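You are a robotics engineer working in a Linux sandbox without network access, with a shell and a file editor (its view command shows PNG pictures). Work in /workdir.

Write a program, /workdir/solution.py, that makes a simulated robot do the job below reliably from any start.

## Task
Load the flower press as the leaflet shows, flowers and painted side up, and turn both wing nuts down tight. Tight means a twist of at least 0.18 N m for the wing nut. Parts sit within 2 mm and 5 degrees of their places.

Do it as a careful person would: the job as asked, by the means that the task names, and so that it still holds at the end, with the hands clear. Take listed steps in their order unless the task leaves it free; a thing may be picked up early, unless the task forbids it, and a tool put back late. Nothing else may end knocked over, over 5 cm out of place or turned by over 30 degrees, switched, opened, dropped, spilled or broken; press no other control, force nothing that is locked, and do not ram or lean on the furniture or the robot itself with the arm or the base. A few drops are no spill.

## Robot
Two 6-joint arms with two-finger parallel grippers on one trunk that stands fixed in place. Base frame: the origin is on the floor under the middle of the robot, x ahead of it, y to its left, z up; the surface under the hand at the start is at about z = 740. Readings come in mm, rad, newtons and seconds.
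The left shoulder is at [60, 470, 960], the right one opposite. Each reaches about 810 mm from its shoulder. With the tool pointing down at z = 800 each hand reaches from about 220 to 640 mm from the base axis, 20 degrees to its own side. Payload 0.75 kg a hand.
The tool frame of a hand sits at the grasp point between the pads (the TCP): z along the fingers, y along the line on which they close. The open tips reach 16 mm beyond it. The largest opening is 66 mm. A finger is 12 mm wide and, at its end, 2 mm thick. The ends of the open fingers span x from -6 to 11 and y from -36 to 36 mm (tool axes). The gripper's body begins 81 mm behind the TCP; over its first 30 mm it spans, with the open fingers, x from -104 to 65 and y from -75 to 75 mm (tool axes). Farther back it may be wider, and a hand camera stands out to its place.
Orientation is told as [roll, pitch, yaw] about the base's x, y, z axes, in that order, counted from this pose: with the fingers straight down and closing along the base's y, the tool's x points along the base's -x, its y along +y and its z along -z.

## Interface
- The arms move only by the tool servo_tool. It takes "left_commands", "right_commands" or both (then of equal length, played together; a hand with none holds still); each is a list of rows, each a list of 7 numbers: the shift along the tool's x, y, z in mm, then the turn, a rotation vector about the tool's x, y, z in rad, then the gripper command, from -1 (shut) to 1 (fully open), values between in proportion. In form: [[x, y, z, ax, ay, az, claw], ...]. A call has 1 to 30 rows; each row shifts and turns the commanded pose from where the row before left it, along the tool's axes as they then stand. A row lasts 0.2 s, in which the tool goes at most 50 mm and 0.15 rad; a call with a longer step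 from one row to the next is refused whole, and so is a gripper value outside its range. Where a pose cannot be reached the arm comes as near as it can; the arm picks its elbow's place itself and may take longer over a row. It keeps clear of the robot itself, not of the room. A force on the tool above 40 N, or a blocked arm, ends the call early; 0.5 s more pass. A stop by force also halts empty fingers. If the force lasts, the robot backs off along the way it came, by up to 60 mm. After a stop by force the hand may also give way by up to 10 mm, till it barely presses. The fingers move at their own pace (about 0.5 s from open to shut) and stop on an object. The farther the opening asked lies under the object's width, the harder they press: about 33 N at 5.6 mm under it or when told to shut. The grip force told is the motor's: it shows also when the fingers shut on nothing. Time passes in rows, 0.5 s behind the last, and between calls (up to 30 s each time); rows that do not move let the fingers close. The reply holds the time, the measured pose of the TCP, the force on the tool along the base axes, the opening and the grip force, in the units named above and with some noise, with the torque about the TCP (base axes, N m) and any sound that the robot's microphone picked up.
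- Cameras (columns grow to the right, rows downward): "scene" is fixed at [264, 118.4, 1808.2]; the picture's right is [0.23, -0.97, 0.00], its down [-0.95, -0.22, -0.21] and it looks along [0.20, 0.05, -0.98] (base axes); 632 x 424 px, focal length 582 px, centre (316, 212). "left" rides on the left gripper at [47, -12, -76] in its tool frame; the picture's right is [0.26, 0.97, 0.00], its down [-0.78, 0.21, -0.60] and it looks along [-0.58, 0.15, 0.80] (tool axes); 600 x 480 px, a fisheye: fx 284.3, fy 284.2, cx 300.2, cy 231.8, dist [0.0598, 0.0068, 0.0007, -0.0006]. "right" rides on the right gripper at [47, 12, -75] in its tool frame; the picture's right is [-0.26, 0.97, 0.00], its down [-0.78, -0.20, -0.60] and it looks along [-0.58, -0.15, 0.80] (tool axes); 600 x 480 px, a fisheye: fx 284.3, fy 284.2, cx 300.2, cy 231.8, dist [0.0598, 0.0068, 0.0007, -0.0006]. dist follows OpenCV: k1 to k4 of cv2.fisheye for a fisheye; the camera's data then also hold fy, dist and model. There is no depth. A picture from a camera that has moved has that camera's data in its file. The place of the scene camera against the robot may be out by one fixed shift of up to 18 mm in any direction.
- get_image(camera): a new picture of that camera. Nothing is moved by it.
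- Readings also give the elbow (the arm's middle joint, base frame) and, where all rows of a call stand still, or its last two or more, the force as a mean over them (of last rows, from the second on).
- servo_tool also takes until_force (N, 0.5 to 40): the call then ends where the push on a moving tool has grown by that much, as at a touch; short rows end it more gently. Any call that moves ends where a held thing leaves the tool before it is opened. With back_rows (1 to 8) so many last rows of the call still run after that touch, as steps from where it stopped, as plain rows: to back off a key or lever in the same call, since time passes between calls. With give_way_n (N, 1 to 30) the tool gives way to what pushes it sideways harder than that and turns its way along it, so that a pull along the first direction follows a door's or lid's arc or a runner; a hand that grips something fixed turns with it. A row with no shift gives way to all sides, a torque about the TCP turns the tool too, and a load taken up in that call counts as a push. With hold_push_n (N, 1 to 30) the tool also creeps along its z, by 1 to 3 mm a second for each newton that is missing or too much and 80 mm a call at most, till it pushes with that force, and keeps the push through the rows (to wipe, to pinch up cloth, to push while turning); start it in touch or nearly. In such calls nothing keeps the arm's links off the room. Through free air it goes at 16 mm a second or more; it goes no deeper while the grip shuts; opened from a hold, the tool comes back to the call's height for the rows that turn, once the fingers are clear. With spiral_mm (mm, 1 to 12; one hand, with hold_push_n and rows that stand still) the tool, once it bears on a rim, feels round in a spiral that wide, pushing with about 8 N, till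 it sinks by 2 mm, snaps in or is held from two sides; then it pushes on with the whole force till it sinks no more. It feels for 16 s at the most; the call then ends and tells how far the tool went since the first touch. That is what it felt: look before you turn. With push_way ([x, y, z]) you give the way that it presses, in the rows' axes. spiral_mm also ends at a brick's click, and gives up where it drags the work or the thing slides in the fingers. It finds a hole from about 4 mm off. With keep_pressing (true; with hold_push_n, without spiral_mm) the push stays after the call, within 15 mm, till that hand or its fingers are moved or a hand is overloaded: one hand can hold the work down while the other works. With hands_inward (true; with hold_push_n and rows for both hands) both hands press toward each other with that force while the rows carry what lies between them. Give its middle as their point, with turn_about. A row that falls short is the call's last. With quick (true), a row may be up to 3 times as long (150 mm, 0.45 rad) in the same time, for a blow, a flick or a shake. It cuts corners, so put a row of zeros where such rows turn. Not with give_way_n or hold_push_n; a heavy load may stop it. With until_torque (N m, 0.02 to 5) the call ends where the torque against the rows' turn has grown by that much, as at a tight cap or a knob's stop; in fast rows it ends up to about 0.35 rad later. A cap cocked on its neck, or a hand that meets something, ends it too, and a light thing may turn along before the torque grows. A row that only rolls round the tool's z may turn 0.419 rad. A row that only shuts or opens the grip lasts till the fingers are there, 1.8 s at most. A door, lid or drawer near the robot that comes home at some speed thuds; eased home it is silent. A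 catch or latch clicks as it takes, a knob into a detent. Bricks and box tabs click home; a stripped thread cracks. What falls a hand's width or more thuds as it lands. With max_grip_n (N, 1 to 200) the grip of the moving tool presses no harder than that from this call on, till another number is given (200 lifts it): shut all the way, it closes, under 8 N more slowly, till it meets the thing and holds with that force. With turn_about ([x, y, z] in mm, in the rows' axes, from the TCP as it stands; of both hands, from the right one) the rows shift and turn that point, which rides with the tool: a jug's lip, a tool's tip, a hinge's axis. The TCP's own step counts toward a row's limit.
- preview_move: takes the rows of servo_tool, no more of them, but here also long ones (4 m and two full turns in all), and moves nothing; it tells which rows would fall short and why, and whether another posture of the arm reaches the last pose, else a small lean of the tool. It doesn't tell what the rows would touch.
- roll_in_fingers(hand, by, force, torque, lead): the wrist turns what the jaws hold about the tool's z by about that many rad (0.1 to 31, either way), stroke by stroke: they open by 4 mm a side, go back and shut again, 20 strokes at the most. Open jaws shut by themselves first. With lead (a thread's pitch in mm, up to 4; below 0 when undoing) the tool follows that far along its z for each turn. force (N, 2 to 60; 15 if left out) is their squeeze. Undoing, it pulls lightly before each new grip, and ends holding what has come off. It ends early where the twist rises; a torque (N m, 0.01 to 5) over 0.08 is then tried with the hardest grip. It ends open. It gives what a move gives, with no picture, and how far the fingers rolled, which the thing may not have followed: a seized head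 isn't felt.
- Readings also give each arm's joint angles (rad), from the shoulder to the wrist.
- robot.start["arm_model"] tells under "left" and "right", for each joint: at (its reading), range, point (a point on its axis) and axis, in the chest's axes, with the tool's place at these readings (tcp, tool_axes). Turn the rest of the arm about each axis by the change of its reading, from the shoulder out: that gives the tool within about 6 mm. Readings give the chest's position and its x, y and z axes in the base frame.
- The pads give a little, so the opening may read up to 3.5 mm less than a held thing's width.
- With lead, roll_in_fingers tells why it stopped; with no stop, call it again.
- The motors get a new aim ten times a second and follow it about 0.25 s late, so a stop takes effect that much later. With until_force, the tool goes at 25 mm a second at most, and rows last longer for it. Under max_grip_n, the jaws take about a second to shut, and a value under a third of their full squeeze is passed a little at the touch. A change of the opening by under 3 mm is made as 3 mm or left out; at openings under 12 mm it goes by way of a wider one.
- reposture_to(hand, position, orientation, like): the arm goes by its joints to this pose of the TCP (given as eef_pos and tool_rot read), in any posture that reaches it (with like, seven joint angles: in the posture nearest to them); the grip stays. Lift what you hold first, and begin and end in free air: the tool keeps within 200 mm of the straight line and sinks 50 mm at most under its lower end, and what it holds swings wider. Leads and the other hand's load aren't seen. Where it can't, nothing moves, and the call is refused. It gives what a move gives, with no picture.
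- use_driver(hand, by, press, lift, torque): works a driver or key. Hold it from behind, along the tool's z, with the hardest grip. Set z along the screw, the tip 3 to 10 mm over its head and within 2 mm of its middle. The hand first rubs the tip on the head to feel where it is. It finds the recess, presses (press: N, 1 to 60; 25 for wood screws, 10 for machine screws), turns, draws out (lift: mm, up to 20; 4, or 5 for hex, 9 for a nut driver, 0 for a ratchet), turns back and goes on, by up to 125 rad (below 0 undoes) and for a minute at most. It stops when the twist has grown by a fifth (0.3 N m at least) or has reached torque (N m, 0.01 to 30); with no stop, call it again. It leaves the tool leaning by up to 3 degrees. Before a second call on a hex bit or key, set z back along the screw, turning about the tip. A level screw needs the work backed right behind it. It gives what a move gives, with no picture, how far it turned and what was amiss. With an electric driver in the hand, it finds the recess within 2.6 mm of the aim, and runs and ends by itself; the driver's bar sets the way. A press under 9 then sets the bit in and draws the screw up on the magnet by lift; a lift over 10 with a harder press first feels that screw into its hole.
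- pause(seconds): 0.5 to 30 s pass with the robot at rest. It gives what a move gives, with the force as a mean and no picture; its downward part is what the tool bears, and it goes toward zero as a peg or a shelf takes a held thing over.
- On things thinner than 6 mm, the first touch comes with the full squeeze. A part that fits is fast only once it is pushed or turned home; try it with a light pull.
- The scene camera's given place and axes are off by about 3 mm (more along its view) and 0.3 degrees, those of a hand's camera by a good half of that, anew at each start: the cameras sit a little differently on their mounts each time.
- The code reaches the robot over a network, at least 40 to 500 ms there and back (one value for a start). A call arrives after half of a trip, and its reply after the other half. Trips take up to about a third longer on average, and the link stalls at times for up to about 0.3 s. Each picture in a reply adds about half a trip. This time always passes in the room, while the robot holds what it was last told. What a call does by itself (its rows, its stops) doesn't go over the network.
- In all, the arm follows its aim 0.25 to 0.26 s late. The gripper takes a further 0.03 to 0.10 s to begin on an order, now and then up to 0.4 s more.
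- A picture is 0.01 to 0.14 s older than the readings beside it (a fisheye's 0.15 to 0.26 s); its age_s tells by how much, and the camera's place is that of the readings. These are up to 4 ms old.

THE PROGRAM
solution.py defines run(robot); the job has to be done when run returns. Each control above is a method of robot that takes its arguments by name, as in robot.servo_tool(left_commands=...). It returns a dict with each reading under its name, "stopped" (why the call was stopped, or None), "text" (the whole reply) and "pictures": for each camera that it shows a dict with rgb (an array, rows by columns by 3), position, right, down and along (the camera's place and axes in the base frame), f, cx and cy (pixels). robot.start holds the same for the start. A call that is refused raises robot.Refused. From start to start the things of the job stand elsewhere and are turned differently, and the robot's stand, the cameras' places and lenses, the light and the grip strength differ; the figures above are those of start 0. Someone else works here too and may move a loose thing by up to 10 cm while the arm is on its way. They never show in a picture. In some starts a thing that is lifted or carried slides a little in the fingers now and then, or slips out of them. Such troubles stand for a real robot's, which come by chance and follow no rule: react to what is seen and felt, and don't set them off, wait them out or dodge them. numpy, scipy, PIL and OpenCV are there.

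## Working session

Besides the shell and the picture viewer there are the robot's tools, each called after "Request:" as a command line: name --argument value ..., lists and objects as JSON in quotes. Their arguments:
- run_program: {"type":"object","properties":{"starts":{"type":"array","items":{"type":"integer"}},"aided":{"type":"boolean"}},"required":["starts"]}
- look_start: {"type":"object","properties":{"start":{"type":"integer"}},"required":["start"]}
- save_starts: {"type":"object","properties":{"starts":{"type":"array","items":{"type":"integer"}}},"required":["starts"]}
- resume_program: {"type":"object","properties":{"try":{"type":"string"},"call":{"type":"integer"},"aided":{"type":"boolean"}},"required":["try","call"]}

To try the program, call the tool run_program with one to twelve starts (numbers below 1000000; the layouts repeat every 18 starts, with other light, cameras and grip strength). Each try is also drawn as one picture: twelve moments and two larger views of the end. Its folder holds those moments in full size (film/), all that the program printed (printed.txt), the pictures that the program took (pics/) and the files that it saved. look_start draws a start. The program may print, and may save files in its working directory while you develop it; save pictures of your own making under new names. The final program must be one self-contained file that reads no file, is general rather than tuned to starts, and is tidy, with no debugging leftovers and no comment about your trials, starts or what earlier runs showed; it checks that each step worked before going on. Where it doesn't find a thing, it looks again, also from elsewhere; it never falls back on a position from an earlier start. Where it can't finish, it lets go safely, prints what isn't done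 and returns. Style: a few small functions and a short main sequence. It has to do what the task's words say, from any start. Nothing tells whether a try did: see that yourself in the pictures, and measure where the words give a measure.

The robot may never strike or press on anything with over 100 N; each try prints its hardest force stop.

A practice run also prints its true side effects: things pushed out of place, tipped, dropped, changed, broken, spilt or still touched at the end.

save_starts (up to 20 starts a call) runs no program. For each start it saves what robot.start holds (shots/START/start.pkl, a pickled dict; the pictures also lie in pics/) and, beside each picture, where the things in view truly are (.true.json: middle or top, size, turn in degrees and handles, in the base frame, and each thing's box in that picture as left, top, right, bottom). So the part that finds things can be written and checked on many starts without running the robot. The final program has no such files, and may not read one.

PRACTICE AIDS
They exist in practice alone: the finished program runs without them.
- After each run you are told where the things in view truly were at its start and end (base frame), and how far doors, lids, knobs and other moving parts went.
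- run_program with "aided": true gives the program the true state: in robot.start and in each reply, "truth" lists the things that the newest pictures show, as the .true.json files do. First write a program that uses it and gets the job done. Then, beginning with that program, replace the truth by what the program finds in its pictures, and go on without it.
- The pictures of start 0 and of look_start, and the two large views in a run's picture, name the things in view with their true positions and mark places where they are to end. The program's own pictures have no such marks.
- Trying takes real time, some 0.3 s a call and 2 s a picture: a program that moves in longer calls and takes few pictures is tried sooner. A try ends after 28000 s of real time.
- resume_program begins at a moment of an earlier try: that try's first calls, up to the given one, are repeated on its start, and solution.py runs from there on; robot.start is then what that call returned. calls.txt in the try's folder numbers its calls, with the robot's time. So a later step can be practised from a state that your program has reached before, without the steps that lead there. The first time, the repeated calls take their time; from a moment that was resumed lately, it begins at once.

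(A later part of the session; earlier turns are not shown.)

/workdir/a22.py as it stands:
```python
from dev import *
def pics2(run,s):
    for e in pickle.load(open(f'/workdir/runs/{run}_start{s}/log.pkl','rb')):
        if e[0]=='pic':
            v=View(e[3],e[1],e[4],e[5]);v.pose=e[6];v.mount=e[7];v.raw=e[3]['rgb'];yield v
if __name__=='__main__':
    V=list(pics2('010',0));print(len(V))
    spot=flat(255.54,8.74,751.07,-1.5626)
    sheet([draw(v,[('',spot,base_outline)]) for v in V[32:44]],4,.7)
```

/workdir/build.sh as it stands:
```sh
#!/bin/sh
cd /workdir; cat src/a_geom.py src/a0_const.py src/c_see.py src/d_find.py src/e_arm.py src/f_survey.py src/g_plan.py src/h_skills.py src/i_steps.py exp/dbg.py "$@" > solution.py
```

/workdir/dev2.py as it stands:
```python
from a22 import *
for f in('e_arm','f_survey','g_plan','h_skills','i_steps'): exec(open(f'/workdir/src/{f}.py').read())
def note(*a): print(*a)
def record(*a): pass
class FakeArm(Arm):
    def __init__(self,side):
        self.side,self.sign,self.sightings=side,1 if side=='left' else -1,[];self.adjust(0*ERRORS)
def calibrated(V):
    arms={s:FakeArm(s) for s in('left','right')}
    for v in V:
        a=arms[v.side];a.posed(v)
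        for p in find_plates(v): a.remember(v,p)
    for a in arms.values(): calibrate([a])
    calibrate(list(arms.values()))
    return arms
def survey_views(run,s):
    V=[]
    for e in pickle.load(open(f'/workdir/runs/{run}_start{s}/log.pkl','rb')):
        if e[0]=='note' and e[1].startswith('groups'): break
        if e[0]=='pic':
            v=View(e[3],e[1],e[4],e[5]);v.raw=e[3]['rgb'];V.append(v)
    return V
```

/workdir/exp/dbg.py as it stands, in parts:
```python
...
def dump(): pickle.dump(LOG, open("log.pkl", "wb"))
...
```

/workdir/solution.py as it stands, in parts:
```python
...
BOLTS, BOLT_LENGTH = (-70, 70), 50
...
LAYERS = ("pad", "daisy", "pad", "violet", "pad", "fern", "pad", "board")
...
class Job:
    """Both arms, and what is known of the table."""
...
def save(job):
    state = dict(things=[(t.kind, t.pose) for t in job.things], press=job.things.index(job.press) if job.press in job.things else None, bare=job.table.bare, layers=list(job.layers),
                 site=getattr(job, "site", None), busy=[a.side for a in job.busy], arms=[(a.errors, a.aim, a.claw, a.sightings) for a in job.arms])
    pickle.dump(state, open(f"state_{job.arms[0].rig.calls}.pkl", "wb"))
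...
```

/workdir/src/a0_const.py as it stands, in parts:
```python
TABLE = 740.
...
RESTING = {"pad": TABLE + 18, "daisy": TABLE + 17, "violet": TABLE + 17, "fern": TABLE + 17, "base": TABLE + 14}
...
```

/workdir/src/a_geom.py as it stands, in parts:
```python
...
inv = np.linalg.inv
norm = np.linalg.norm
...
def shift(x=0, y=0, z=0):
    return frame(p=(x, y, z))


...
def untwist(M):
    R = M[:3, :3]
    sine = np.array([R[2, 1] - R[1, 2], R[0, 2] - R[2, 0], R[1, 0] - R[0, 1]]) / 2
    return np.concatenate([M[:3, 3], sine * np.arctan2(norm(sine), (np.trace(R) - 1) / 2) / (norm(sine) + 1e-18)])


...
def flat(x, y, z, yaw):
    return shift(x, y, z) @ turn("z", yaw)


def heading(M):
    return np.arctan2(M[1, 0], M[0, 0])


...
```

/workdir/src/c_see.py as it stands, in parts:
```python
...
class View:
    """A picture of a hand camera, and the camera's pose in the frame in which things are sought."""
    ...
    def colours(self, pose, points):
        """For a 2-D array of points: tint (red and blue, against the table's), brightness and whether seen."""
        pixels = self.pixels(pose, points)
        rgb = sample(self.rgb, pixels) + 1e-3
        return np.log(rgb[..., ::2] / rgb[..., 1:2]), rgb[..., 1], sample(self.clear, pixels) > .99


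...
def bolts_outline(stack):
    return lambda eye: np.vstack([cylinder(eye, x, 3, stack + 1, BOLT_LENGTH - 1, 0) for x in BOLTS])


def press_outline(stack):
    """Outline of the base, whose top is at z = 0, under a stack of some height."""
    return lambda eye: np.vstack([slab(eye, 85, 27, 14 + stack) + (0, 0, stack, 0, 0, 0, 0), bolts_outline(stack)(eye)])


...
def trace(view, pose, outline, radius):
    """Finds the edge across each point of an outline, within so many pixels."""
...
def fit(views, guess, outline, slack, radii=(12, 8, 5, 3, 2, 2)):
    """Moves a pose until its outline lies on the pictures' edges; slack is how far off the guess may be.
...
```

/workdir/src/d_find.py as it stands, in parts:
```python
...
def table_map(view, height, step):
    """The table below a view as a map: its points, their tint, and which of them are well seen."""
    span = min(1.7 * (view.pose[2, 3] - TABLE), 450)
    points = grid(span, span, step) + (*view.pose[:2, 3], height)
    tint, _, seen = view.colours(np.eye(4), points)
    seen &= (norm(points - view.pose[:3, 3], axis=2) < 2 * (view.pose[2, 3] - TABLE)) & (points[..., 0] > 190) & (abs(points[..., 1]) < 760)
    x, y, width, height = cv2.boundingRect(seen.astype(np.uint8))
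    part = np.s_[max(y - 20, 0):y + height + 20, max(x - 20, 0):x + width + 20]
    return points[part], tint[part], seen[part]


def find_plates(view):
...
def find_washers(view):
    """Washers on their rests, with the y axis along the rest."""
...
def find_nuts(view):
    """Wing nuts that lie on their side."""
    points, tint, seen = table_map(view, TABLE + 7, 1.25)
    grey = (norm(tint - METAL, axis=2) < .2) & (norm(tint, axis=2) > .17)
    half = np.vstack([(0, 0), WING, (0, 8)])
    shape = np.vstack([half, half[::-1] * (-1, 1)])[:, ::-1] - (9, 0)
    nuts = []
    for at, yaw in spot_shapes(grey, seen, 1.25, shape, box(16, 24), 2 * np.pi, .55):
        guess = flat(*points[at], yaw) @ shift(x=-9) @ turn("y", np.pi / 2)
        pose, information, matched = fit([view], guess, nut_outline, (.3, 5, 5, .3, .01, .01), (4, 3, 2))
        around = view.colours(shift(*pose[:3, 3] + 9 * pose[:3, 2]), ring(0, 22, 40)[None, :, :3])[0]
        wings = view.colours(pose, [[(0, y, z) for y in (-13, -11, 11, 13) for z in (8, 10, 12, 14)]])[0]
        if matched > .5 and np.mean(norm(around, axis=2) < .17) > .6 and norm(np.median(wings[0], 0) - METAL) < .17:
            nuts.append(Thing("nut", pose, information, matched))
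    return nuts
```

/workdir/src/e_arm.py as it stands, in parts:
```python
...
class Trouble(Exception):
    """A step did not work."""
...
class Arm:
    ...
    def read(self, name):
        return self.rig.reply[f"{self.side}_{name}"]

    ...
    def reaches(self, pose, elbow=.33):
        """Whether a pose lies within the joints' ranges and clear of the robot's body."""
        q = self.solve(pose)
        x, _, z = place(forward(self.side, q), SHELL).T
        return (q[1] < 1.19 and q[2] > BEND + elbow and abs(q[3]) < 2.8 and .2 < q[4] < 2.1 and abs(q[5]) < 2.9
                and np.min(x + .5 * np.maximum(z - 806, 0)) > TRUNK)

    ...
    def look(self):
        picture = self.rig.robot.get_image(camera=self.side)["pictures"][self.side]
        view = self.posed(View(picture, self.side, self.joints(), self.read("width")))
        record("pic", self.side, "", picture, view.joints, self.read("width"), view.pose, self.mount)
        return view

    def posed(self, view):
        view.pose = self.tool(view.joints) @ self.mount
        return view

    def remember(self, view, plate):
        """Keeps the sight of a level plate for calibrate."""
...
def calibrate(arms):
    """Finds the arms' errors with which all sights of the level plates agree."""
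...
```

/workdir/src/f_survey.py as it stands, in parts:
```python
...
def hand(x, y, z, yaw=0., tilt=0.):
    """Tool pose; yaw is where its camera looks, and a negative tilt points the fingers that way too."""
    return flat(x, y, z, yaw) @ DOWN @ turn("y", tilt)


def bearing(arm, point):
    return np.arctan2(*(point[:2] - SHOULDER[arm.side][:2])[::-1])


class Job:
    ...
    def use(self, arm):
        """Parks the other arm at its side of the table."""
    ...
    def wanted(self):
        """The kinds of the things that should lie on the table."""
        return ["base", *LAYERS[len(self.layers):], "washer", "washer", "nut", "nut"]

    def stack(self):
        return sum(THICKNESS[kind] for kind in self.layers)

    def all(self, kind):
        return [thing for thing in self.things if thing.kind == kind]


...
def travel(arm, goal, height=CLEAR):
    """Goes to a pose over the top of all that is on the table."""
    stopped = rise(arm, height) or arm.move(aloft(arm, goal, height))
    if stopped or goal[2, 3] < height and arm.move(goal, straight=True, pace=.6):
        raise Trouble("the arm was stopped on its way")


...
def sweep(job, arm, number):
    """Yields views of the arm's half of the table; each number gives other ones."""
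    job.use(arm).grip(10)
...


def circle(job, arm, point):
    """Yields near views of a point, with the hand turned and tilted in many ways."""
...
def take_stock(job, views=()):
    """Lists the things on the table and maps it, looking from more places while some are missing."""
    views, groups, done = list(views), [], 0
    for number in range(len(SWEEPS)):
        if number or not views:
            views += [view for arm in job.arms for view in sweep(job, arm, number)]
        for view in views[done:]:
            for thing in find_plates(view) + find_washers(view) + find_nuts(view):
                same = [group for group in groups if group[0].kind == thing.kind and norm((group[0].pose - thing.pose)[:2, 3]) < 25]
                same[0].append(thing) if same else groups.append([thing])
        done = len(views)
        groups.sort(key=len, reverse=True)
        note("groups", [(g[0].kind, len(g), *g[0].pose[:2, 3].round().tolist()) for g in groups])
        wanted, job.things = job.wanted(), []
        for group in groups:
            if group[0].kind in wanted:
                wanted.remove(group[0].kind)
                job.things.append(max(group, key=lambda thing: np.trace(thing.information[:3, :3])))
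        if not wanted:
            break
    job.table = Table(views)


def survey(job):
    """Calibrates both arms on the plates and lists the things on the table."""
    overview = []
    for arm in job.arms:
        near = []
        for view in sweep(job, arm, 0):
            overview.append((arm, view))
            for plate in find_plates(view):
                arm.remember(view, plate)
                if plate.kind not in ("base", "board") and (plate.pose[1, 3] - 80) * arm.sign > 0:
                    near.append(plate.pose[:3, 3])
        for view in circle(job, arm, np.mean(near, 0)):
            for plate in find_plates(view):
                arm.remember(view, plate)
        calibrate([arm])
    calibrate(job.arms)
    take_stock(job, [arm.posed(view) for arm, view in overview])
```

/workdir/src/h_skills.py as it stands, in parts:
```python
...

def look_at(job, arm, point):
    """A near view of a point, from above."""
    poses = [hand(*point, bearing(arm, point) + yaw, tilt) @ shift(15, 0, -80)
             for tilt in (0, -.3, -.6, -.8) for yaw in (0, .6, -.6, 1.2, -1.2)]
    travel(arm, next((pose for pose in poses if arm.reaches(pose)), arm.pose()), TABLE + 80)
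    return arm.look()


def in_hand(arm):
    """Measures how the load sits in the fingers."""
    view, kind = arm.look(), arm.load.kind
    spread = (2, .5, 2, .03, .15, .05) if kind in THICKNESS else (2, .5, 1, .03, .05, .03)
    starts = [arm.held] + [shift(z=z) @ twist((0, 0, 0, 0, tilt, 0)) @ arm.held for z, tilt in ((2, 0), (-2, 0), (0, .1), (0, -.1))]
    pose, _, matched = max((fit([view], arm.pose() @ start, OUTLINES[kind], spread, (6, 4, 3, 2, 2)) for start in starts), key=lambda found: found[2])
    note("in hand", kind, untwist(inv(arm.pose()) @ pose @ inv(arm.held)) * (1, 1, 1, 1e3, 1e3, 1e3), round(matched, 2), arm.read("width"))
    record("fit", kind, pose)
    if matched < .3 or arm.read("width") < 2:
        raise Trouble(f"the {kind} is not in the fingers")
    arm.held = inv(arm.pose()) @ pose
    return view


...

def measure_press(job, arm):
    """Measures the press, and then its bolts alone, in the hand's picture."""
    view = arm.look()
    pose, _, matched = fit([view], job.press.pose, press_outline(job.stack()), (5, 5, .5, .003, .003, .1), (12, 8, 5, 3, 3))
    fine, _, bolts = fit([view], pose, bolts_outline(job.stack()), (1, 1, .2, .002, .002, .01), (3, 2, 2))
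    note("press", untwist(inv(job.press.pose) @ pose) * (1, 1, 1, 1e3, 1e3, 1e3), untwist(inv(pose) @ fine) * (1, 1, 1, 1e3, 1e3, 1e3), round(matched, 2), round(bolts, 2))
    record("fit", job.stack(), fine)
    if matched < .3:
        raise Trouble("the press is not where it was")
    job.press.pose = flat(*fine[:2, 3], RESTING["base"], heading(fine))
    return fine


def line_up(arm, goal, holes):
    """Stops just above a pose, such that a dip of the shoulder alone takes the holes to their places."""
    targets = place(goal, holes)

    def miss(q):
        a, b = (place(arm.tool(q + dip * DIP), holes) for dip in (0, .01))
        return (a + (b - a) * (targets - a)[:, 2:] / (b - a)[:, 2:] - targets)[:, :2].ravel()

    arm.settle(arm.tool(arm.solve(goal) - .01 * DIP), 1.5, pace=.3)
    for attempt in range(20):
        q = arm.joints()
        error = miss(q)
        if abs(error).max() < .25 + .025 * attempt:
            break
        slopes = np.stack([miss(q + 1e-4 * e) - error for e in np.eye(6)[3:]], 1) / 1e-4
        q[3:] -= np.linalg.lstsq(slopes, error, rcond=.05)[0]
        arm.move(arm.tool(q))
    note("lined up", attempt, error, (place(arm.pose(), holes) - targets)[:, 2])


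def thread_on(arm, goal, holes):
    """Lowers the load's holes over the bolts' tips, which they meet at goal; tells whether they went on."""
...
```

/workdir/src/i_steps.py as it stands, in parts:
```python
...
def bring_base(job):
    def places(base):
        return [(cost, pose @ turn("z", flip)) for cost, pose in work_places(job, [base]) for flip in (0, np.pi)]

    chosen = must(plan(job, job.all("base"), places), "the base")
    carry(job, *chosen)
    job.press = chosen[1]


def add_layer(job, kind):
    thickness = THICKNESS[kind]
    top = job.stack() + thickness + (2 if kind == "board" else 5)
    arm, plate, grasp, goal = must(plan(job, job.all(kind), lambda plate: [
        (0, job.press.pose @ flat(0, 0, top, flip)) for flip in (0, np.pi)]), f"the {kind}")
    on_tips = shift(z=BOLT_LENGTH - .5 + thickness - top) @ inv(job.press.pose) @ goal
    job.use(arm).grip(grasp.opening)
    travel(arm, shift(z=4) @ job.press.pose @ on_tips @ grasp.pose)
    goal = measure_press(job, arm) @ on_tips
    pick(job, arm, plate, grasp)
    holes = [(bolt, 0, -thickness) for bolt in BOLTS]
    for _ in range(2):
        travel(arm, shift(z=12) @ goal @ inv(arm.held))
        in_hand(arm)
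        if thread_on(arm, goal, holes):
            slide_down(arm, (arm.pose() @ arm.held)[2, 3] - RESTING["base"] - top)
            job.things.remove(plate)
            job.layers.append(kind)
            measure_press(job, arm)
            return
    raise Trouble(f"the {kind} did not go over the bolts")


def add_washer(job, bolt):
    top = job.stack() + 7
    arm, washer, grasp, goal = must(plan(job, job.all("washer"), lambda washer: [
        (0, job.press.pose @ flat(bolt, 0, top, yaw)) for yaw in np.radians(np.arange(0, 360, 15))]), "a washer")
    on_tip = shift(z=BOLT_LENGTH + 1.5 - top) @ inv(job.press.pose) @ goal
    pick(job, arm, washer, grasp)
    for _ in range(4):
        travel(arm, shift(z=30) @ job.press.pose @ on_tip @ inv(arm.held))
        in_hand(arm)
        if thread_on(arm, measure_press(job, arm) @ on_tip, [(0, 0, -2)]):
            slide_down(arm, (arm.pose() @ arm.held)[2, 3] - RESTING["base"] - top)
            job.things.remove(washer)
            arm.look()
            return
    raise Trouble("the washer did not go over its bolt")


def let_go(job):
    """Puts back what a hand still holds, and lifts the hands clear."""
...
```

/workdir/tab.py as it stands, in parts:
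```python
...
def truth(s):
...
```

```bash
cd /workdir && cat > a47.py <<'E'
from dev2 import *
D=pickle.load(open(sys.argv[1],'rb'));out={}
for k,V in D.items():
    out[k]=[(v.side,v.joints,v.raw,v.pose,v.focal,v.centre,v.lens,66 if k[0]=='009' else 10) for v in V]
pickle.dump(out,open(sys.argv[2],'wb'))
E
python a47.py /tmp/v1.pkl surv1.pkl; python a47.py /tmp/v2.pkl surv2.pkl; rm /tmp/v?.pkl
cat >> dev2.py <<'E'
def stored(f):
    for k,L in pickle.load(open(f,'rb')).items():
        def gen(L=L):
            for side,q,raw,pose,focal,centre,lens,op in L:
                v=View(dict(f=focal[0],fy=focal[1],cx=centre[0],cy=centre[1],dist=list(lens[:4][::-1]),rgb=raw),side,q,op);v.pose,v.raw=pose,raw;yield v
        yield k,gen()
E
cat > a48.py <<'E'
from dev2 import *
for (run,s),V in stored(sys.argv[1]):
    T=truth(s);R={}
    for v in V:
        for t in find_nuts(v)+find_washers(v):
            c=t.pose[:3,3]+(9*t.pose[:3,2] if t.kind=='nut' else 0)
            near=[i for i,x in enumerate(T) if NAMES.get(x['name'])==t.kind and norm(c[:2]-x['centre'][:2])<20]
            w=''
            if t.kind=='nut':
                ti,li,_=v.colours(t.pose, [[(0, y, z) for y in (-13, -11, 11, 13) for z in (8, 10, 12, 14)]]);w=np.median(ti[0],0)
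                w=f'({w[0]:.2f},{w[1]:.2f})'
            R.setdefault((t.kind,near[0] if near else f'FALSE{(c[:2]//50*50).tolist()}'),[]).append(f'{t.matched:.2f}{w}')
    print(run,s)
    for k,x in R.items(): print('  ',k,' '.join(x[:7]),len(x))
E
(python a48.py surv1.pkl > o1 & python a48.py surv2.pkl > o2; wait; cat o1 o2)
```

```text
009 0
   ('nut', 11) 0.73(0.26,0.10) 0.79(0.21,0.12) 0.74(0.26,0.12) 0.77(0.12,0.27) 0.70(0.16,0.24) 0.77(0.20,0.17) 0.77(0.13,0.28) 7
   ('washer', 9) 0.81 1
   ('nut', 12) 0.78(0.27,0.08) 0.76(0.26,0.10) 0.78(0.18,0.21) 3
   ('washer', 10) 0.83 0.67 2
   ('nut', 'FALSE[700.0, 600.0]') 0.54(0.41,0.16) 1
009 3
   ('nut', 12) 0.76(0.27,0.09) 0.76(0.28,0.07) 0.52(0.17,0.23) 0.72(0.20,0.20) 0.75(0.26,0.07) 5
   ('nut', 11) 0.75(0.27,0.07) 0.78(0.23,0.14) 0.69(0.17,0.24) 0.70(0.18,0.20) 0.58(0.20,0.06) 5
   ('washer', 9) 0.71 0.71 0.83 0.83 0.83 0.71 6
009 5
   ('nut', 11) 0.75(0.28,0.10) 0.73(0.27,0.10) 2
   ('nut', 'FALSE[650.0, 500.0]') 0.54(0.39,0.13) 1
   ('nut', 12) 0.75(0.26,0.06) 0.82(0.24,0.10) 0.82(0.24,0.12) 0.73(0.27,0.09) 0.72(0.24,0.11) 0.77(0.28,0.13) 0.77(0.28,0.13) 7
   ('washer', 9) 0.71 1
   ('washer', 10) 0.81 0.82 0.83 3
009 6
   ('nut', 'FALSE[750.0, 600.0]') 0.54(0.40,0.17) 1
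   ('nut', 11) 0.80(0.27,0.11) 0.81(0.24,0.12) 0.73(0.24,0.15) 0.57(0.15,0.22) 4
   ('washer', 9) 0.79 0.79 0.77 0.77 4
   ('washer', 10) 0.81 0.81 0.70 0.68 0.83 0.83 0.72 7
   ('nut', 12) 0.75(0.16,0.22) 0.68(0.16,0.24) 2
015 1
   ('nut', 11) 0.80(0.20,0.21) 0.85(0.22,0.18) 0.78(0.17,0.23) 3
   ('nut', 12) 0.75(0.22,0.14) 0.78(0.23,0.17) 0.82(0.25,0.16) 0.81(0.25,0.16) 0.80(0.23,0.20) 5
   ('washer', 10) 0.81 0.67 2
   ('washer', 9) 0.83 0.83 2
   ('washer', 'FALSE[750.0, 100.0]') 0.59 0.62 2
   ('washer', 'FALSE[850.0, 150.0]') 0.58 1
   ('nut', 'FALSE[650.0, 600.0]') 0.54(0.38,0.15) 0.56(0.35,0.09) 2
009 9
   ('nut', 12) 0.72(0.28,0.06) 0.76(0.26,0.14) 0.65(0.26,0.10) 0.80(0.18,0.20) 0.71(0.25,0.09) 5
   ('nut', 'FALSE[650.0, 500.0]') 0.51(0.40,0.16) 1
   ('nut', 11) 0.80(0.20,0.11) 0.81(0.20,0.11) 0.78(0.25,0.11) 0.71(0.21,0.11) 0.70(0.26,0.11) 5
   ('washer', 9) 0.82 1
   ('washer', 10) 0.62 1
009 12
   ('nut', 'FALSE[700.0, 600.0]') 0.51(0.38,0.15) 1
   ('nut', 12) 0.73(0.24,0.14) 0.69(0.25,0.13) 0.75(0.16,0.20) 3
   ('washer', 10) 0.83 0.81 0.64 0.81 4
   ('nut', 11) 0.67(0.27,0.07) 0.79(0.18,0.24) 2
   ('washer', 9) 0.80 0.79 2
009 13
   ('nut', 11) 0.76(0.26,0.14) 0.65(0.21,0.19) 0.73(0.17,0.22) 3
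   ('washer', 9) 0.83 0.76 0.74 0.76 0.78 5
   ('nut', 12) 0.77(0.27,0.10) 0.73(0.27,0.10) 2
   ('washer', 10) 0.81 0.72 2
009 15
   ('nut', 11) 0.77(0.29,0.08) 0.72(0.21,0.20) 0.75(0.24,0.08) 0.69(0.23,0.18) 0.77(0.23,0.17) 5
   ('nut', 12) 0.72(0.27,0.07) 0.73(0.27,0.10) 0.79(0.25,0.08) 0.67(0.23,0.15) 0.71(0.22,0.13) 5
   ('nut', 'FALSE[650.0, 600.0]') 0.55(0.35,0.12) 1
   ('washer', 10) 0.81 0.83 0.79 3
   ('washer', 9) 0.83 0.80 0.79 0.80 0.79 0.77 6
015 13
   ('nut', 12) 0.77(0.22,0.18) 0.80(0.24,0.16) 0.82(0.24,0.16) 0.69(0.22,0.19) 0.78(0.19,0.20) 5
   ('washer', 10) 0.83 0.83 0.71 3
   ('washer', 9) 0.83 0.83 0.83 0.83 0.83 0.65 0.75 8
   ('nut', 11) 0.80(0.26,0.12) 0.81(0.26,0.11) 0.65(0.20,0.21) 0.73(0.20,0.20) 4
   ('nut', 'FALSE[700.0, 650.0]') 0.57(0.39,0.14) 0.56(0.38,0.13) 0.59(0.36,0.11) 3
   ('washer', 'FALSE[800.0, -150.0]') 0.65 1
```

```bash
cd /workdir
python - <<'E'
def sub(f,a,b,n=1):
    s=open(f).read(); assert a in s,(f,a); open(f,'w').write(s.replace(a,b) if n==0 else s.replace(a,b,n))
def between(f,a,b,new):
    s=open(f).read();i=s.index(a);j=s.index(b,i) if b else len(s);open(f,'w').write(s[:i]+new+s[j:])
d='src/d_find.py'
sub(d,'if matched > .5 and np.mean','if matched > .62 and np.mean')
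sub(d,'& (points[..., 0] > 190) &','& (abs(points[..., 0] - 520) < 330) &')
f='src/f_survey.py'
sub(f,'''                same = [group for group in groups if group[0].kind == thing.kind and norm((group[0].pose - thing.pose)[:2, 3]) < 25]
                same[0].append(thing) if same else groups.append([thing])
        done = len(views)
        groups.sort(key=len, reverse=True)
        note("groups", [(g[0].kind, len(g), *g[0].pose[:2, 3].round().tolist()) for g in groups])
        wanted, job.things = job.wanted(), []
        for group in groups:
            if group[0].kind in wanted:
                wanted.remove(group[0].kind)
                job.things.append(max(group, key=lambda thing: np.trace(thing.information[:3, :3])))
''','''                if thing.pose[0, 3] < 775:
                    found.append(thing)
        done = len(views)
        wanted, job.things = job.wanted(), []
        for thing in sorted(found, key=lambda thing: -thing.matched):
            if thing.kind in wanted and all(norm((thing.pose - other.pose)[:2, 3]) > 25 for other in job.all(thing.kind)):
                wanted.remove(thing.kind)
                job.things.append(thing)
        note("groups", wanted, [(t.kind, round(t.matched, 2), *t.pose[:3, 3].round().tolist()) for t in job.things])
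''')
sub(f,'views, groups, done =','views, found, done =')
between(f,'def survey(job)',None,'''def look_at(job, arm, point, distance=80):
    """A view of a point from above, from as near as the arm gets."""
    poses = (hand(*point, bearing(arm, point) + yaw, tilt) @ shift(15, 0, -distance - back)
             for back in (0, 50, 100, 150) for tilt in (0, -.3, -.6, -.8) for yaw in (0, .6, -.6, 1.2, -1.2))
    travel(job.use(arm), next((pose for pose in poses if arm.reaches(pose)), arm.pose()), TABLE + 130)
    return arm.look()


def study(arm, view):
    """Keeps a view's plates for calibrate, and gives them."""
    plates = [plate for plate in find_plates(view) if plate.kind in RESTING]
    for plate in plates:
        arm.remember(view, plate)
    return plates


def survey(job):
    """Calibrates both arms on the plates and lists the things on the table."""
    views, plates = [], []
    for arm in job.arms:
        for view in sweep(job, arm, 0):
            views.append((arm, view))
            plates += study(arm, view)
        near = [plate.pose[:3, 3] for plate in plates if plate.kind != "base" and (plate.pose[1, 3] - 80) * arm.sign > 0]
        for view in circle(job, arm, np.mean(near, 0)):
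            study(arm, view)
        calibrate([arm])
    middle = min(plates, key=lambda plate: abs(plate.pose[1, 3]) + plate.pose[0, 3]).pose[:3, 3]
    for arm in job.arms[::-1]:
        views.append((arm, look_at(job, arm, middle, 140)))
        study(*views[-1])
    calibrate(job.arms)
    take_stock(job, [arm.posed(view) for arm, view in views])
''')
h='src/h_skills.py'
between(h,'def look_at','def in_hand','')
between(h,'def measure_press','def line_up','''def measure_press(job, arm, span=0):
    """Measures the press, and then its bolts alone, in the hand's picture."""
    view = arm.look()
    starts = [shift(x, y) @ job.press.pose for x in {-span, 0, span} for y in {-span, 0, span}]
    pose, _, matched = max((fit([view], start, press_outline(job.stack()), (5, 5, 2, .003, .003, .1), (12, 8, 5, 3, 2, 2))
                            for start in starts), key=lambda found: found[2])
    fine, _, bolts = fit([view], pose, bolts_outline(job.stack()), (1, 1, .2, .002, .002, .01), (3, 2, 2))
    note("press", untwist(inv(job.press.pose) @ pose) * (1, 1, 1, 1e3, 1e3, 1e3), untwist(inv(pose) @ fine) * (1, 1, 1, 1e3, 1e3, 1e3), round(matched, 2), round(bolts, 2))
    record("fit", job.stack(), fine)
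    if matched < .3:
        raise Trouble("the press is not where it was")
    job.press.pose = flat(*fine[:2, 3], RESTING["base"], heading(fine))
    return fine


''')
i='src/i_steps.py'
sub(i,'goal = measure_press(job, arm) @ on_tips','goal = measure_press(job, arm, 6) @ on_tips')
sub(i,'''    job.press = chosen[1]
''','''    job.press = chosen[1]
    for arm in sorted(job.arms, key=lambda arm: arm is not chosen[0]):
        study(arm, look_at(job, arm, job.press.pose[:3, 3], 130))
    calibrate(job.arms)
''')
sub(i,'thread_on(arm, measure_press(job, arm) @ on_tip,','thread_on(arm, measure_press(job, arm, 6) @ on_tip,')
E
grep -n "def carry" -A12 src/h_skills.py | head -20; grep -n "job.use" src/*.py | wc -l
```

```text
80:def carry(job, arm, thing, grasp, goal):
81-    """Moves a thing to another place on the table."""
82-    pick(job, arm, thing, grasp)
83-    job.table.bare |= job.table.heights([], [thing]) <= TABLE
84-    set_down(arm, goal)
85-    if thing.kind == "nut" and goal[2, 2] > .7:
86-        thing.pose = flat(*goal[:2, 3], TABLE, heading(goal))
87-    refit(look_at(job, arm, thing.pose[:3, 3]), thing, 4)
88-
89-
90-def measure_press(job, arm, span=0):
91-    """Measures the press, and then its bolts alone, in the hand's picture."""
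92-    view = arm.look()
5
```

```bash
cd /workdir && python - <<'E'
def sub(f,a,b,n=1):
    s=open(f).read(); assert a in s,(f,a); open(f,'w').write(s.replace(a,b) if n==0 else s.replace(a,b,n))
i='src/i_steps.py'
sub(i,'''        study(arm, look_at(job, arm, job.press.pose[:3, 3], 130))''','''        arm.sightings = [sighting for sighting in arm.sightings if sighting[0] != "base"]
        study(arm, look_at(job, arm, job.press.pose[:3, 3], 130))''')
E
cat > exp/e11.py <<'E'


def body(robot):
    job = Job(robot)
    survey(job)
    save(job)
    steps = [(stand_nuts,), (bring_base,), *[(add_layer, kind) for kind in LAYERS], *[(add_washer, bolt) for bolt in BOLTS]]
    for step, *arguments in steps:
        for attempt in range(2):
            note("STEP", step.__name__, *arguments, "t", job.arms[0].rig.reply["time"], "call", job.arms[0].rig.calls)
            try:
                step(job, *arguments)
                break
            except Trouble as why:
                note("TROUBLE", why)
                let_go(job)
        else:
            return
        save(job)
    let_go(job)
    save(job)
E
./build.sh exp/e11.py && python -c "import ast;ast.parse(open('solution.py').read())" && sed -n '/^def take_stock/,/^def look_at/p' solution.py
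```

```text
def take_stock(job, views=()):
    """Lists the things on the table and maps it, looking from more places while some are missing."""
    views, found, done = list(views), [], 0
    for number in range(len(SWEEPS)):
        if number or not views:
            views += [view for arm in job.arms for view in sweep(job, arm, number)]
        for view in views[done:]:
            for thing in find_plates(view) + find_washers(view) + find_nuts(view):
                if thing.pose[0, 3] < 775:
                    found.append(thing)
        done = len(views)
        wanted, job.things = job.wanted(), []
        for thing in sorted(found, key=lambda thing: -thing.matched):
            if thing.kind in wanted and all(norm((thing.pose - other.pose)[:2, 3]) > 25 for other in job.all(thing.kind)):
                wanted.remove(thing.kind)
                job.things.append(thing)
        note("groups", wanted, [(t.kind, round(t.matched, 2), *t.pose[:3, 3].round().tolist()) for t in job.things])
        if not wanted:
            break
    job.table = Table(views)


def look_at(job, arm, point, distance=80):
```

Request:
run_program --starts '[13,4,8,11]' --aided true

```text
start 13: the program ran to its end; ended at 938 s after 508 calls; force stops 1, the hardest at 40 N; side effects: none; picture: runs/016_start13/film.png
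truly, at the start (base frame, mm): press base middle [646.0, 124.0, 771.0], turned -100.0 degrees; cardboard pad middle [586.0, 295.0, 756.0], turned -6.0 degrees; daisy blotter middle [572.0, -146.0, 755.0], turned 9.0 degrees; cardboard pad middle [588.0, -230.0, 756.0], turned 8.0 degrees; violet blotter middle [620.0, 548.0, 755.0], turned -6.0 degrees; cardboard pad middle [598.0, 380.0, 756.0], turned -7.0 degrees; fern blotter middle [556.0, -63.0, 755.0], turned 10.0 degrees; cardboard pad middle [609.0, 464.0, 756.0], turned -9.0 degrees; painted board middle [624.0, -435.0, 746.0], turned -157.0 degrees; washer middle [534.0, 101.0, 755.0], turned -108.0 degrees; washer middle [395.0, 105.0, 755.0], turned -63.0 degrees; wing nut middle [414.0, 279.0, 747.0], turned 93.0 degrees; wing nut middle [312.0, 94.0, 747.0], turned 77.0 degrees; washer rest middle [405.0, 85.0, 747.0], turned -63.0 degrees; drying rest middle [580.0, -188.0, 747.0], turned -79.0 degrees; washer rest middle [540.0, 122.0, 747.0], turned -108.0 degrees
truly, at the end (base frame, mm): press base middle [572.0, 155.0, 778.0], turned 60.0 degrees; cardboard pad middle [573.0, 155.0, 784.0], turned 60.0 degrees; daisy blotter middle [572.0, 154.0, 767.0], turned -120.0 degrees; cardboard pad middle [573.0, 155.0, 777.0], turned -120.0 degrees; violet blotter middle [572.0, 154.0, 774.0], turned 60.0 degrees; cardboard pad middle [572.0, 153.0, 770.0], turned 60.0 degrees; fern blotter middle [573.0, 155.0, 780.0], turned -120.0 degrees; cardboard pad middle [572.0, 153.0, 763.0], turned 60.0 degrees; painted board middle [573.0, 155.0, 792.0], turned 60.0 degrees; washer middle [549.0, 101.0, 812.0], turned -9.0 degrees; washer middle [607.0, 217.0, 792.0], turned -67.0 degrees; wing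 nut middle [389.0, -135.0, 749.0], turned 0.0 degrees; wing nut middle [284.0, -183.0, 749.0], turned -2.0 degrees; washer rest middle [541.0, 122.0, 747.0], turned -107.0 degrees; washer rest middle [405.0, 85.0, 747.0], turned -63.0 degrees; drying rest middle [580.0, -188.0, 747.0], turned -79.0 degrees

start 4: the program ran to its end; ended at 234 s after 111 calls; force stops 0; side effects: none; picture: runs/016_start4/film.png
truly, at the start (base frame, mm): press base middle [606.0, 59.0, 771.0], turned 40.0 degrees; cardboard pad middle [572.0, 236.0, 756.0], turned 11.0 degrees; daisy blotter middle [587.0, -201.0, 755.0], turned 5.0 degrees; cardboard pad middle [597.0, -285.0, 756.0], turned 4.0 degrees; violet blotter middle [531.0, 488.0, 755.0], turned 11.0 degrees; cardboard pad middle [559.0, 320.0, 756.0], turned 10.0 degrees; fern blotter middle [577.0, -117.0, 755.0], turned 6.0 degrees; cardboard pad middle [545.0, 404.0, 756.0], turned 8.0 degrees; painted board middle [504.0, -487.0, 746.0], turned 26.0 degrees; washer middle [376.0, 61.0, 755.0], turned -107.0 degrees; washer middle [482.0, 45.0, 755.0], turned -105.0 degrees; wing nut middle [474.0, 103.0, 747.0], turned 91.0 degrees; wing nut middle [361.0, 196.0, 747.0], turned -134.0 degrees; drying rest middle [592.0, -243.0, 747.0], turned -83.0 degrees; washer rest middle [382.0, 82.0, 747.0], turned -107.0 degrees; washer rest middle [477.0, 23.0, 747.0], turned -105.0 degrees
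truly, at the end (base frame, mm): press base middle [606.0, 59.0, 771.0], turned 40.0 degrees; cardboard pad middle [572.0, 236.0, 756.0], turned 11.0 degrees; daisy blotter middle [587.0, -201.0, 755.0], turned 5.0 degrees; cardboard pad middle [597.0, -285.0, 756.0], turned 4.0 degrees; violet blotter middle [531.0, 488.0, 755.0], turned 11.0 degrees; cardboard pad middle [559.0, 320.0, 756.0], turned 10.0 degrees; fern blotter middle [577.0, -117.0, 755.0], turned 6.0 degrees; cardboard pad middle [545.0, 404.0, 756.0], turned 8.0 degrees; painted board middle [504.0, -487.0, 746.0], turned 26.0 degrees; washer middle [376.0, 61.0, 755.0], turned -107.0 degrees; washer middle [482.0, 45.0, 755.0], turned -105.0 degrees; wing nut middle [474.0, 103.0, 747.0], turned 91.0 degrees; wing nut middle [365.0, 198.0, 747.0], turned 109.0 degrees; washer rest middle [382.0, 82.0, 747.0], turned -107.0 degrees; drying rest middle [552.0, 361.0, 747.0], turned -81.0 degrees; washer rest middle [477.0, 23.0, 747.0], turned -105.0 degrees

start 8: the program ran to its end; ended at 984 s after 550 calls; force stops 0; side effects: none; picture: runs/016_start8/film.png
truly, at the start (base frame, mm): press base middle [551.0, -50.0, 771.0], turned -19.0 degrees; cardboard pad middle [539.0, 163.0, 756.0], turned -17.0 degrees; daisy blotter middle [506.0, -292.0, 755.0], turned -14.0 degrees; cardboard pad middle [488.0, -375.0, 756.0], turned -15.0 degrees; violet blotter middle [621.0, 405.0, 755.0], turned -17.0 degrees; cardboard pad middle [566.0, 244.0, 756.0], turned -18.0 degrees; fern blotter middle [524.0, -209.0, 755.0], turned -13.0 degrees; cardboard pad middle [594.0, 324.0, 756.0], turned -20.0 degrees; painted board middle [557.0, -536.0, 746.0], turned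 -90.0 degrees; washer middle [370.0, 47.0, 755.0], turned -114.0 degrees; washer middle [396.0, -44.0, 755.0], turned -99.0 degrees; wing nut middle [352.0, 212.0, 747.0], turned 122.0 degrees; wing nut middle [299.0, 102.0, 747.0], turned 69.0 degrees; drying rest middle [497.0, -333.0, 747.0], turned -102.0 degrees; washer rest middle [379.0, 67.0, 747.0], turned -114.0 degrees; washer rest middle [393.0, -65.0, 747.0], turned -99.0 degrees
truly, at the end (base frame, mm): press base middle [271.0, 2.0, 771.0], turned 90.0 degrees; cardboard pad middle [270.0, 2.0, 776.0], turned -90.0 degrees; daisy blotter middle [271.0, 2.0, 759.0], turned 90.0 degrees; cardboard pad middle [271.0, 1.0, 769.0], turned 90.0 degrees; violet blotter middle [272.0, 2.0, 766.0], turned -90.0 degrees; cardboard pad middle [271.0, 3.0, 763.0], turned -90.0 degrees; fern blotter middle [271.0, 2.0, 773.0], turned 90.0 degrees; cardboard pad middle [271.0, 3.0, 756.0], turned -90.0 degrees; painted board middle [270.0, 1.0, 784.0], turned 90.0 degrees; washer middle [271.0, 72.0, 791.0], turned -174.0 degrees; washer middle [382.0, -44.0, 755.0], turned -92.0 degrees; wing nut middle [340.0, 208.0, 749.0], turned 136.0 degrees; wing nut middle [296.0, -180.0, 749.0], turned -2.0 degrees; washer rest middle [393.0, -65.0, 747.0], turned -99.0 degrees; washer rest middle [379.0, 67.0, 747.0], turned -114.0 degrees; drying rest middle [497.0, -333.0, 747.0], turned -103.0 degrees

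start 11: the program ran to its end; ended at 365 s after 145 calls; force stops 0; side effects: none; picture: runs/016_start11/film.png
truly, at the start (base frame, mm): press base middle [329.0, 298.0, 771.0], turned -89.0 degrees; cardboard pad middle [561.0, 249.0, 756.0], turned 8.0 degrees; daisy blotter middle [546.0, -99.0, 755.0], turned -4.0 degrees; cardboard pad middle [543.0, -184.0, 756.0], turned -5.0 degrees; violet blotter middle [534.0, 503.0, 755.0], turned 8.0 degrees; cardboard pad middle [552.0, 334.0, 756.0], turned 7.0 degrees; fern blotter middle [549.0, -14.0, 755.0], turned -3.0 degrees; cardboard pad middle [543.0, 418.0, 756.0], turned 5.0 degrees; painted board middle [434.0, -308.0, 755.0], turned -6.0 degrees; washer middle [422.0, 236.0, 755.0], turned -73.0 degrees; washer middle [416.0, 89.0, 755.0], turned -91.0 degrees; wing nut middle [405.0, -62.0, 747.0], turned 21.0 degrees; wing nut middle [559.0, 54.0, 747.0], turned -173.0 degrees; washer rest middle [415.0, 257.0, 747.0], turned -73.0 degrees; drying rest middle [548.0, 375.0, 747.0], turned -84.0 degrees; washer rest middle [416.0, 67.0, 747.0], turned -91.0 degrees
truly, at the end (base frame, mm): press base middle [357.0, 168.0, 773.0], turned 125.0 degrees; cardboard pad middle [561.0, 249.0, 756.0], turned 8.0 degrees; daisy blotter middle [546.0, -99.0, 755.0], turned -4.0 degrees; cardboard pad middle [543.0, -184.0, 756.0], turned -5.0 degrees; violet blotter middle [534.0, 503.0, 755.0], turned 8.0 degrees; cardboard pad middle [552.0, 334.0, 756.0], turned 7.0 degrees; fern blotter middle [549.0, -14.0, 755.0], turned -3.0 degrees; cardboard pad middle [543.0, 418.0, 756.0], turned 5.0 degrees; painted board middle [434.0, -308.0, 755.0], turned -6.0 degrees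; washer middle [422.0, 236.0, 755.0], turned -73.0 degrees; washer middle [418.0, 87.0, 755.0], turned -90.0 degrees; wing nut middle [286.0, -228.0, 749.0], turned 179.0 degrees; wing nut middle [358.0, -165.0, 749.0], turned 46.0 degrees; washer rest middle [415.0, 257.0, 747.0], turned -73.0 degrees; washer rest middle [418.0, 65.0, 747.0], turned -91.0 degrees; drying rest middle [548.0, 375.0, 747.0], turned -84.0 degrees
```

```bash
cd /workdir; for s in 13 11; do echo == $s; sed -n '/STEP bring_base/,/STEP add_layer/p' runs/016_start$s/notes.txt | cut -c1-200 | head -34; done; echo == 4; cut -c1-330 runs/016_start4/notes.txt
```

```text
== 13
STEP bring_base t 252.9 call 117
plan ('left', 'base', array([641., 130., 753.]), 0.36, np.float64(1.1), array([273.,   0., 754.]))
refit base [-5.05 -3.98 -4.32 51.79 -0.56 -0.34] 0.8
stopped left stopped in row 5 (left hand): the force on the tool passed its limit at 40 N (the readings are from after the stop); the commanded pose is now the measured one []
TROUBLE the hand was stopped on its way to the base
STEP bring_base t 270.5 call 126
plan ('left', 'base', array([644., 124., 749.]), 1.44, np.float64(1.7), array([273.,   0., 754.]))
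refit base [  3.34   2.08   1.51  -3.58  26.41 -24.87] 0.8
refit base [  0.06  -0.89   1.18 -10.19  -2.27   0.27] 0.62
at grasp [-0.69 -0.37 -0.35  1.25 -2.51  0.04]
width 4.6 31.2
in hand base [-1.22  1.4   1.02 17.59 11.06 17.15] 0.75 4.6
in hand base [-0.14  0.21 -0.17 -0.96  6.83  1.6 ] 0.67 4.6
set down [ 0.93 -0.1  -2.32  2.2  -2.72  1.51]
refit base [ 2.6   3.57 -1.87 12.32  1.7  25.05] 0.82
calibrated 43 8 [-0.5  0.9 -0.4  1.2  1.1 -0.4  0.7 -1.1 -1.   0.1  0.2 -0.  -0.2  1.   0.2  0.4 -0.7 -0.9 -0.1 -0.9  1.8  1.  -0.8 -0.9 -0.7  0.9 -0.6 -0.3 -0.1  0.2 -1.  -0.7  0.6  0.7] [ 1.37  1.87
STEP add_layer pad t 325.2 call 156
== 11
STEP bring_base t 298.8 call 116
plan ('left', 'base', array([322., 299., 759.]), 0.0, np.float64(0.0), array([273.,   0., 754.]))
refit base [ -2.64  -0.03  -4.44 147.    -9.89   1.16] 0.8
refit base [ 1.85  0.15 -1.24 16.43 14.7   0.41] 0.87
at grasp [-0.34  0.99  0.22 -5.84 -0.72 -0.25]
width 4.7 32.2
in hand base [  0.23   0.86  -0.27 -10.53  -4.04  -6.85] 0.9 4.7
in hand base [  0.5    2.56   4.75  62.75 115.32 -11.7 ] 0.02 4.5
TROUBLE the base is not in the fingers
in hand base [  0.63   2.71   4.48  59.72 114.42 -14.14] 0.02 4.5
STEP bring_base t 357.2 call 140
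plan ('left', 'base', array([322., 298., 753.]), 0.0, np.float64(0.0), array([273.,   0., 754.]))
refit base [  7.91   2.88   0.91  26.34 -26.83  11.82] 0.27
TROUBLE the base is not where it was
== 4
calibrated 16 5 [-0.5  0.1 -0.1  0.4  0.8 -0.8  1.3  0.7  0.2 -0.4  0.4  0.   0.1 -0.1  0.6 -0.3  0.3] [0.99 1.34 5.95]
calibrated 17 4 [-0.8  0.   0.2  0.6  1.6 -1.7  0.6 -0.5 -0.6  0.1  0.3 -0.   0.2  0.   0.2 -0.  -0.1] [2.07 3.26 6.  ]
calibrated 34 8 [-0.4  0.2 -0.1  0.4  0.8 -0.7  1.3  0.8  0.2 -0.3  0.4 -0.  -0.1  0.1  0.6 -0.3  0.2 -0.7 -0.1  0.2  0.6  1.6 -1.7  0.6 -0.6 -0.6  0.   0.3 -0.1  0.1 -0.1  0.2 -0.  -0. ] [1.36 2.99 6.66]
groups [] [('pad', np.float64(0.93), 539.0, 403.0, 758.0), ('base', np.float64(0.93), 611.0, 54.0, 737.0), ('pad', np.float64(0.93), 567.0, 234.0, 756.0), ('board', np.float64(0.92), 494.0, -488.0, 753.0), ('violet', np.float64(0.92), 526.0, 486.0, 756.0), ('pad', np.float64(0.91), 553.0, 318.0, 757.0), ('daisy', np.float64(0.9)
STEP stand_nuts t 133.9 call 67
plan None
plan ('left', 'nut', array([361., 188., 747.]), 0, np.float64(0.1), array([349., 204., 747.]))
refit nut [-0.04 -0.34 -0.51 -1.56 -0.55  4.41] 0.63
refit nut [ -0.03   0.05  -0.09   4.95  -0.76 -24.77] 0.59
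at grasp [0.79 0.12 0.57 3.04 1.95 3.73]
width 32.7 24.2
in hand nut [ 0.07  0.6   1.88  6.38 -9.49 11.27] 0.6 32.7
in hand nut [ -0.61  -0.02   0.51   1.18  14.55 -10.23] 0.65 32.7
set down [ 2.1   1.    0.11 -3.42 -1.09  6.99]
refit nut [ -0.03  -4.7    3.22 -40.14  -2.9  -42.93] 0.41
plan ('left', 'nut', array([354., 203., 747.]), 0, np.float64(2.2), array([ 385., -135.,  741.]))
refit nut [  0.02   3.69  -0.47 -22.72   3.27 -32.06] 0.51
refit nut [  0.29   0.42  -0.16  34.25   5.83 -90.15] 0.43
at grasp [-0.12 -1.06 -3.19  4.79  0.21 -2.73]
width 9.0 22.7
TROUBLE the fingers missed the nut
STEP stand_nuts t 225.7 call 105
plan ('left', 'nut', array([351., 205., 747.]), 0, np.float64(2.9), array([ 385., -135.,  741.]))
refit nut [  -0.46    5.53   -5.61 -103.47   -0.92  -14.56] 0.16
TROUBLE the nut is not where it was
```

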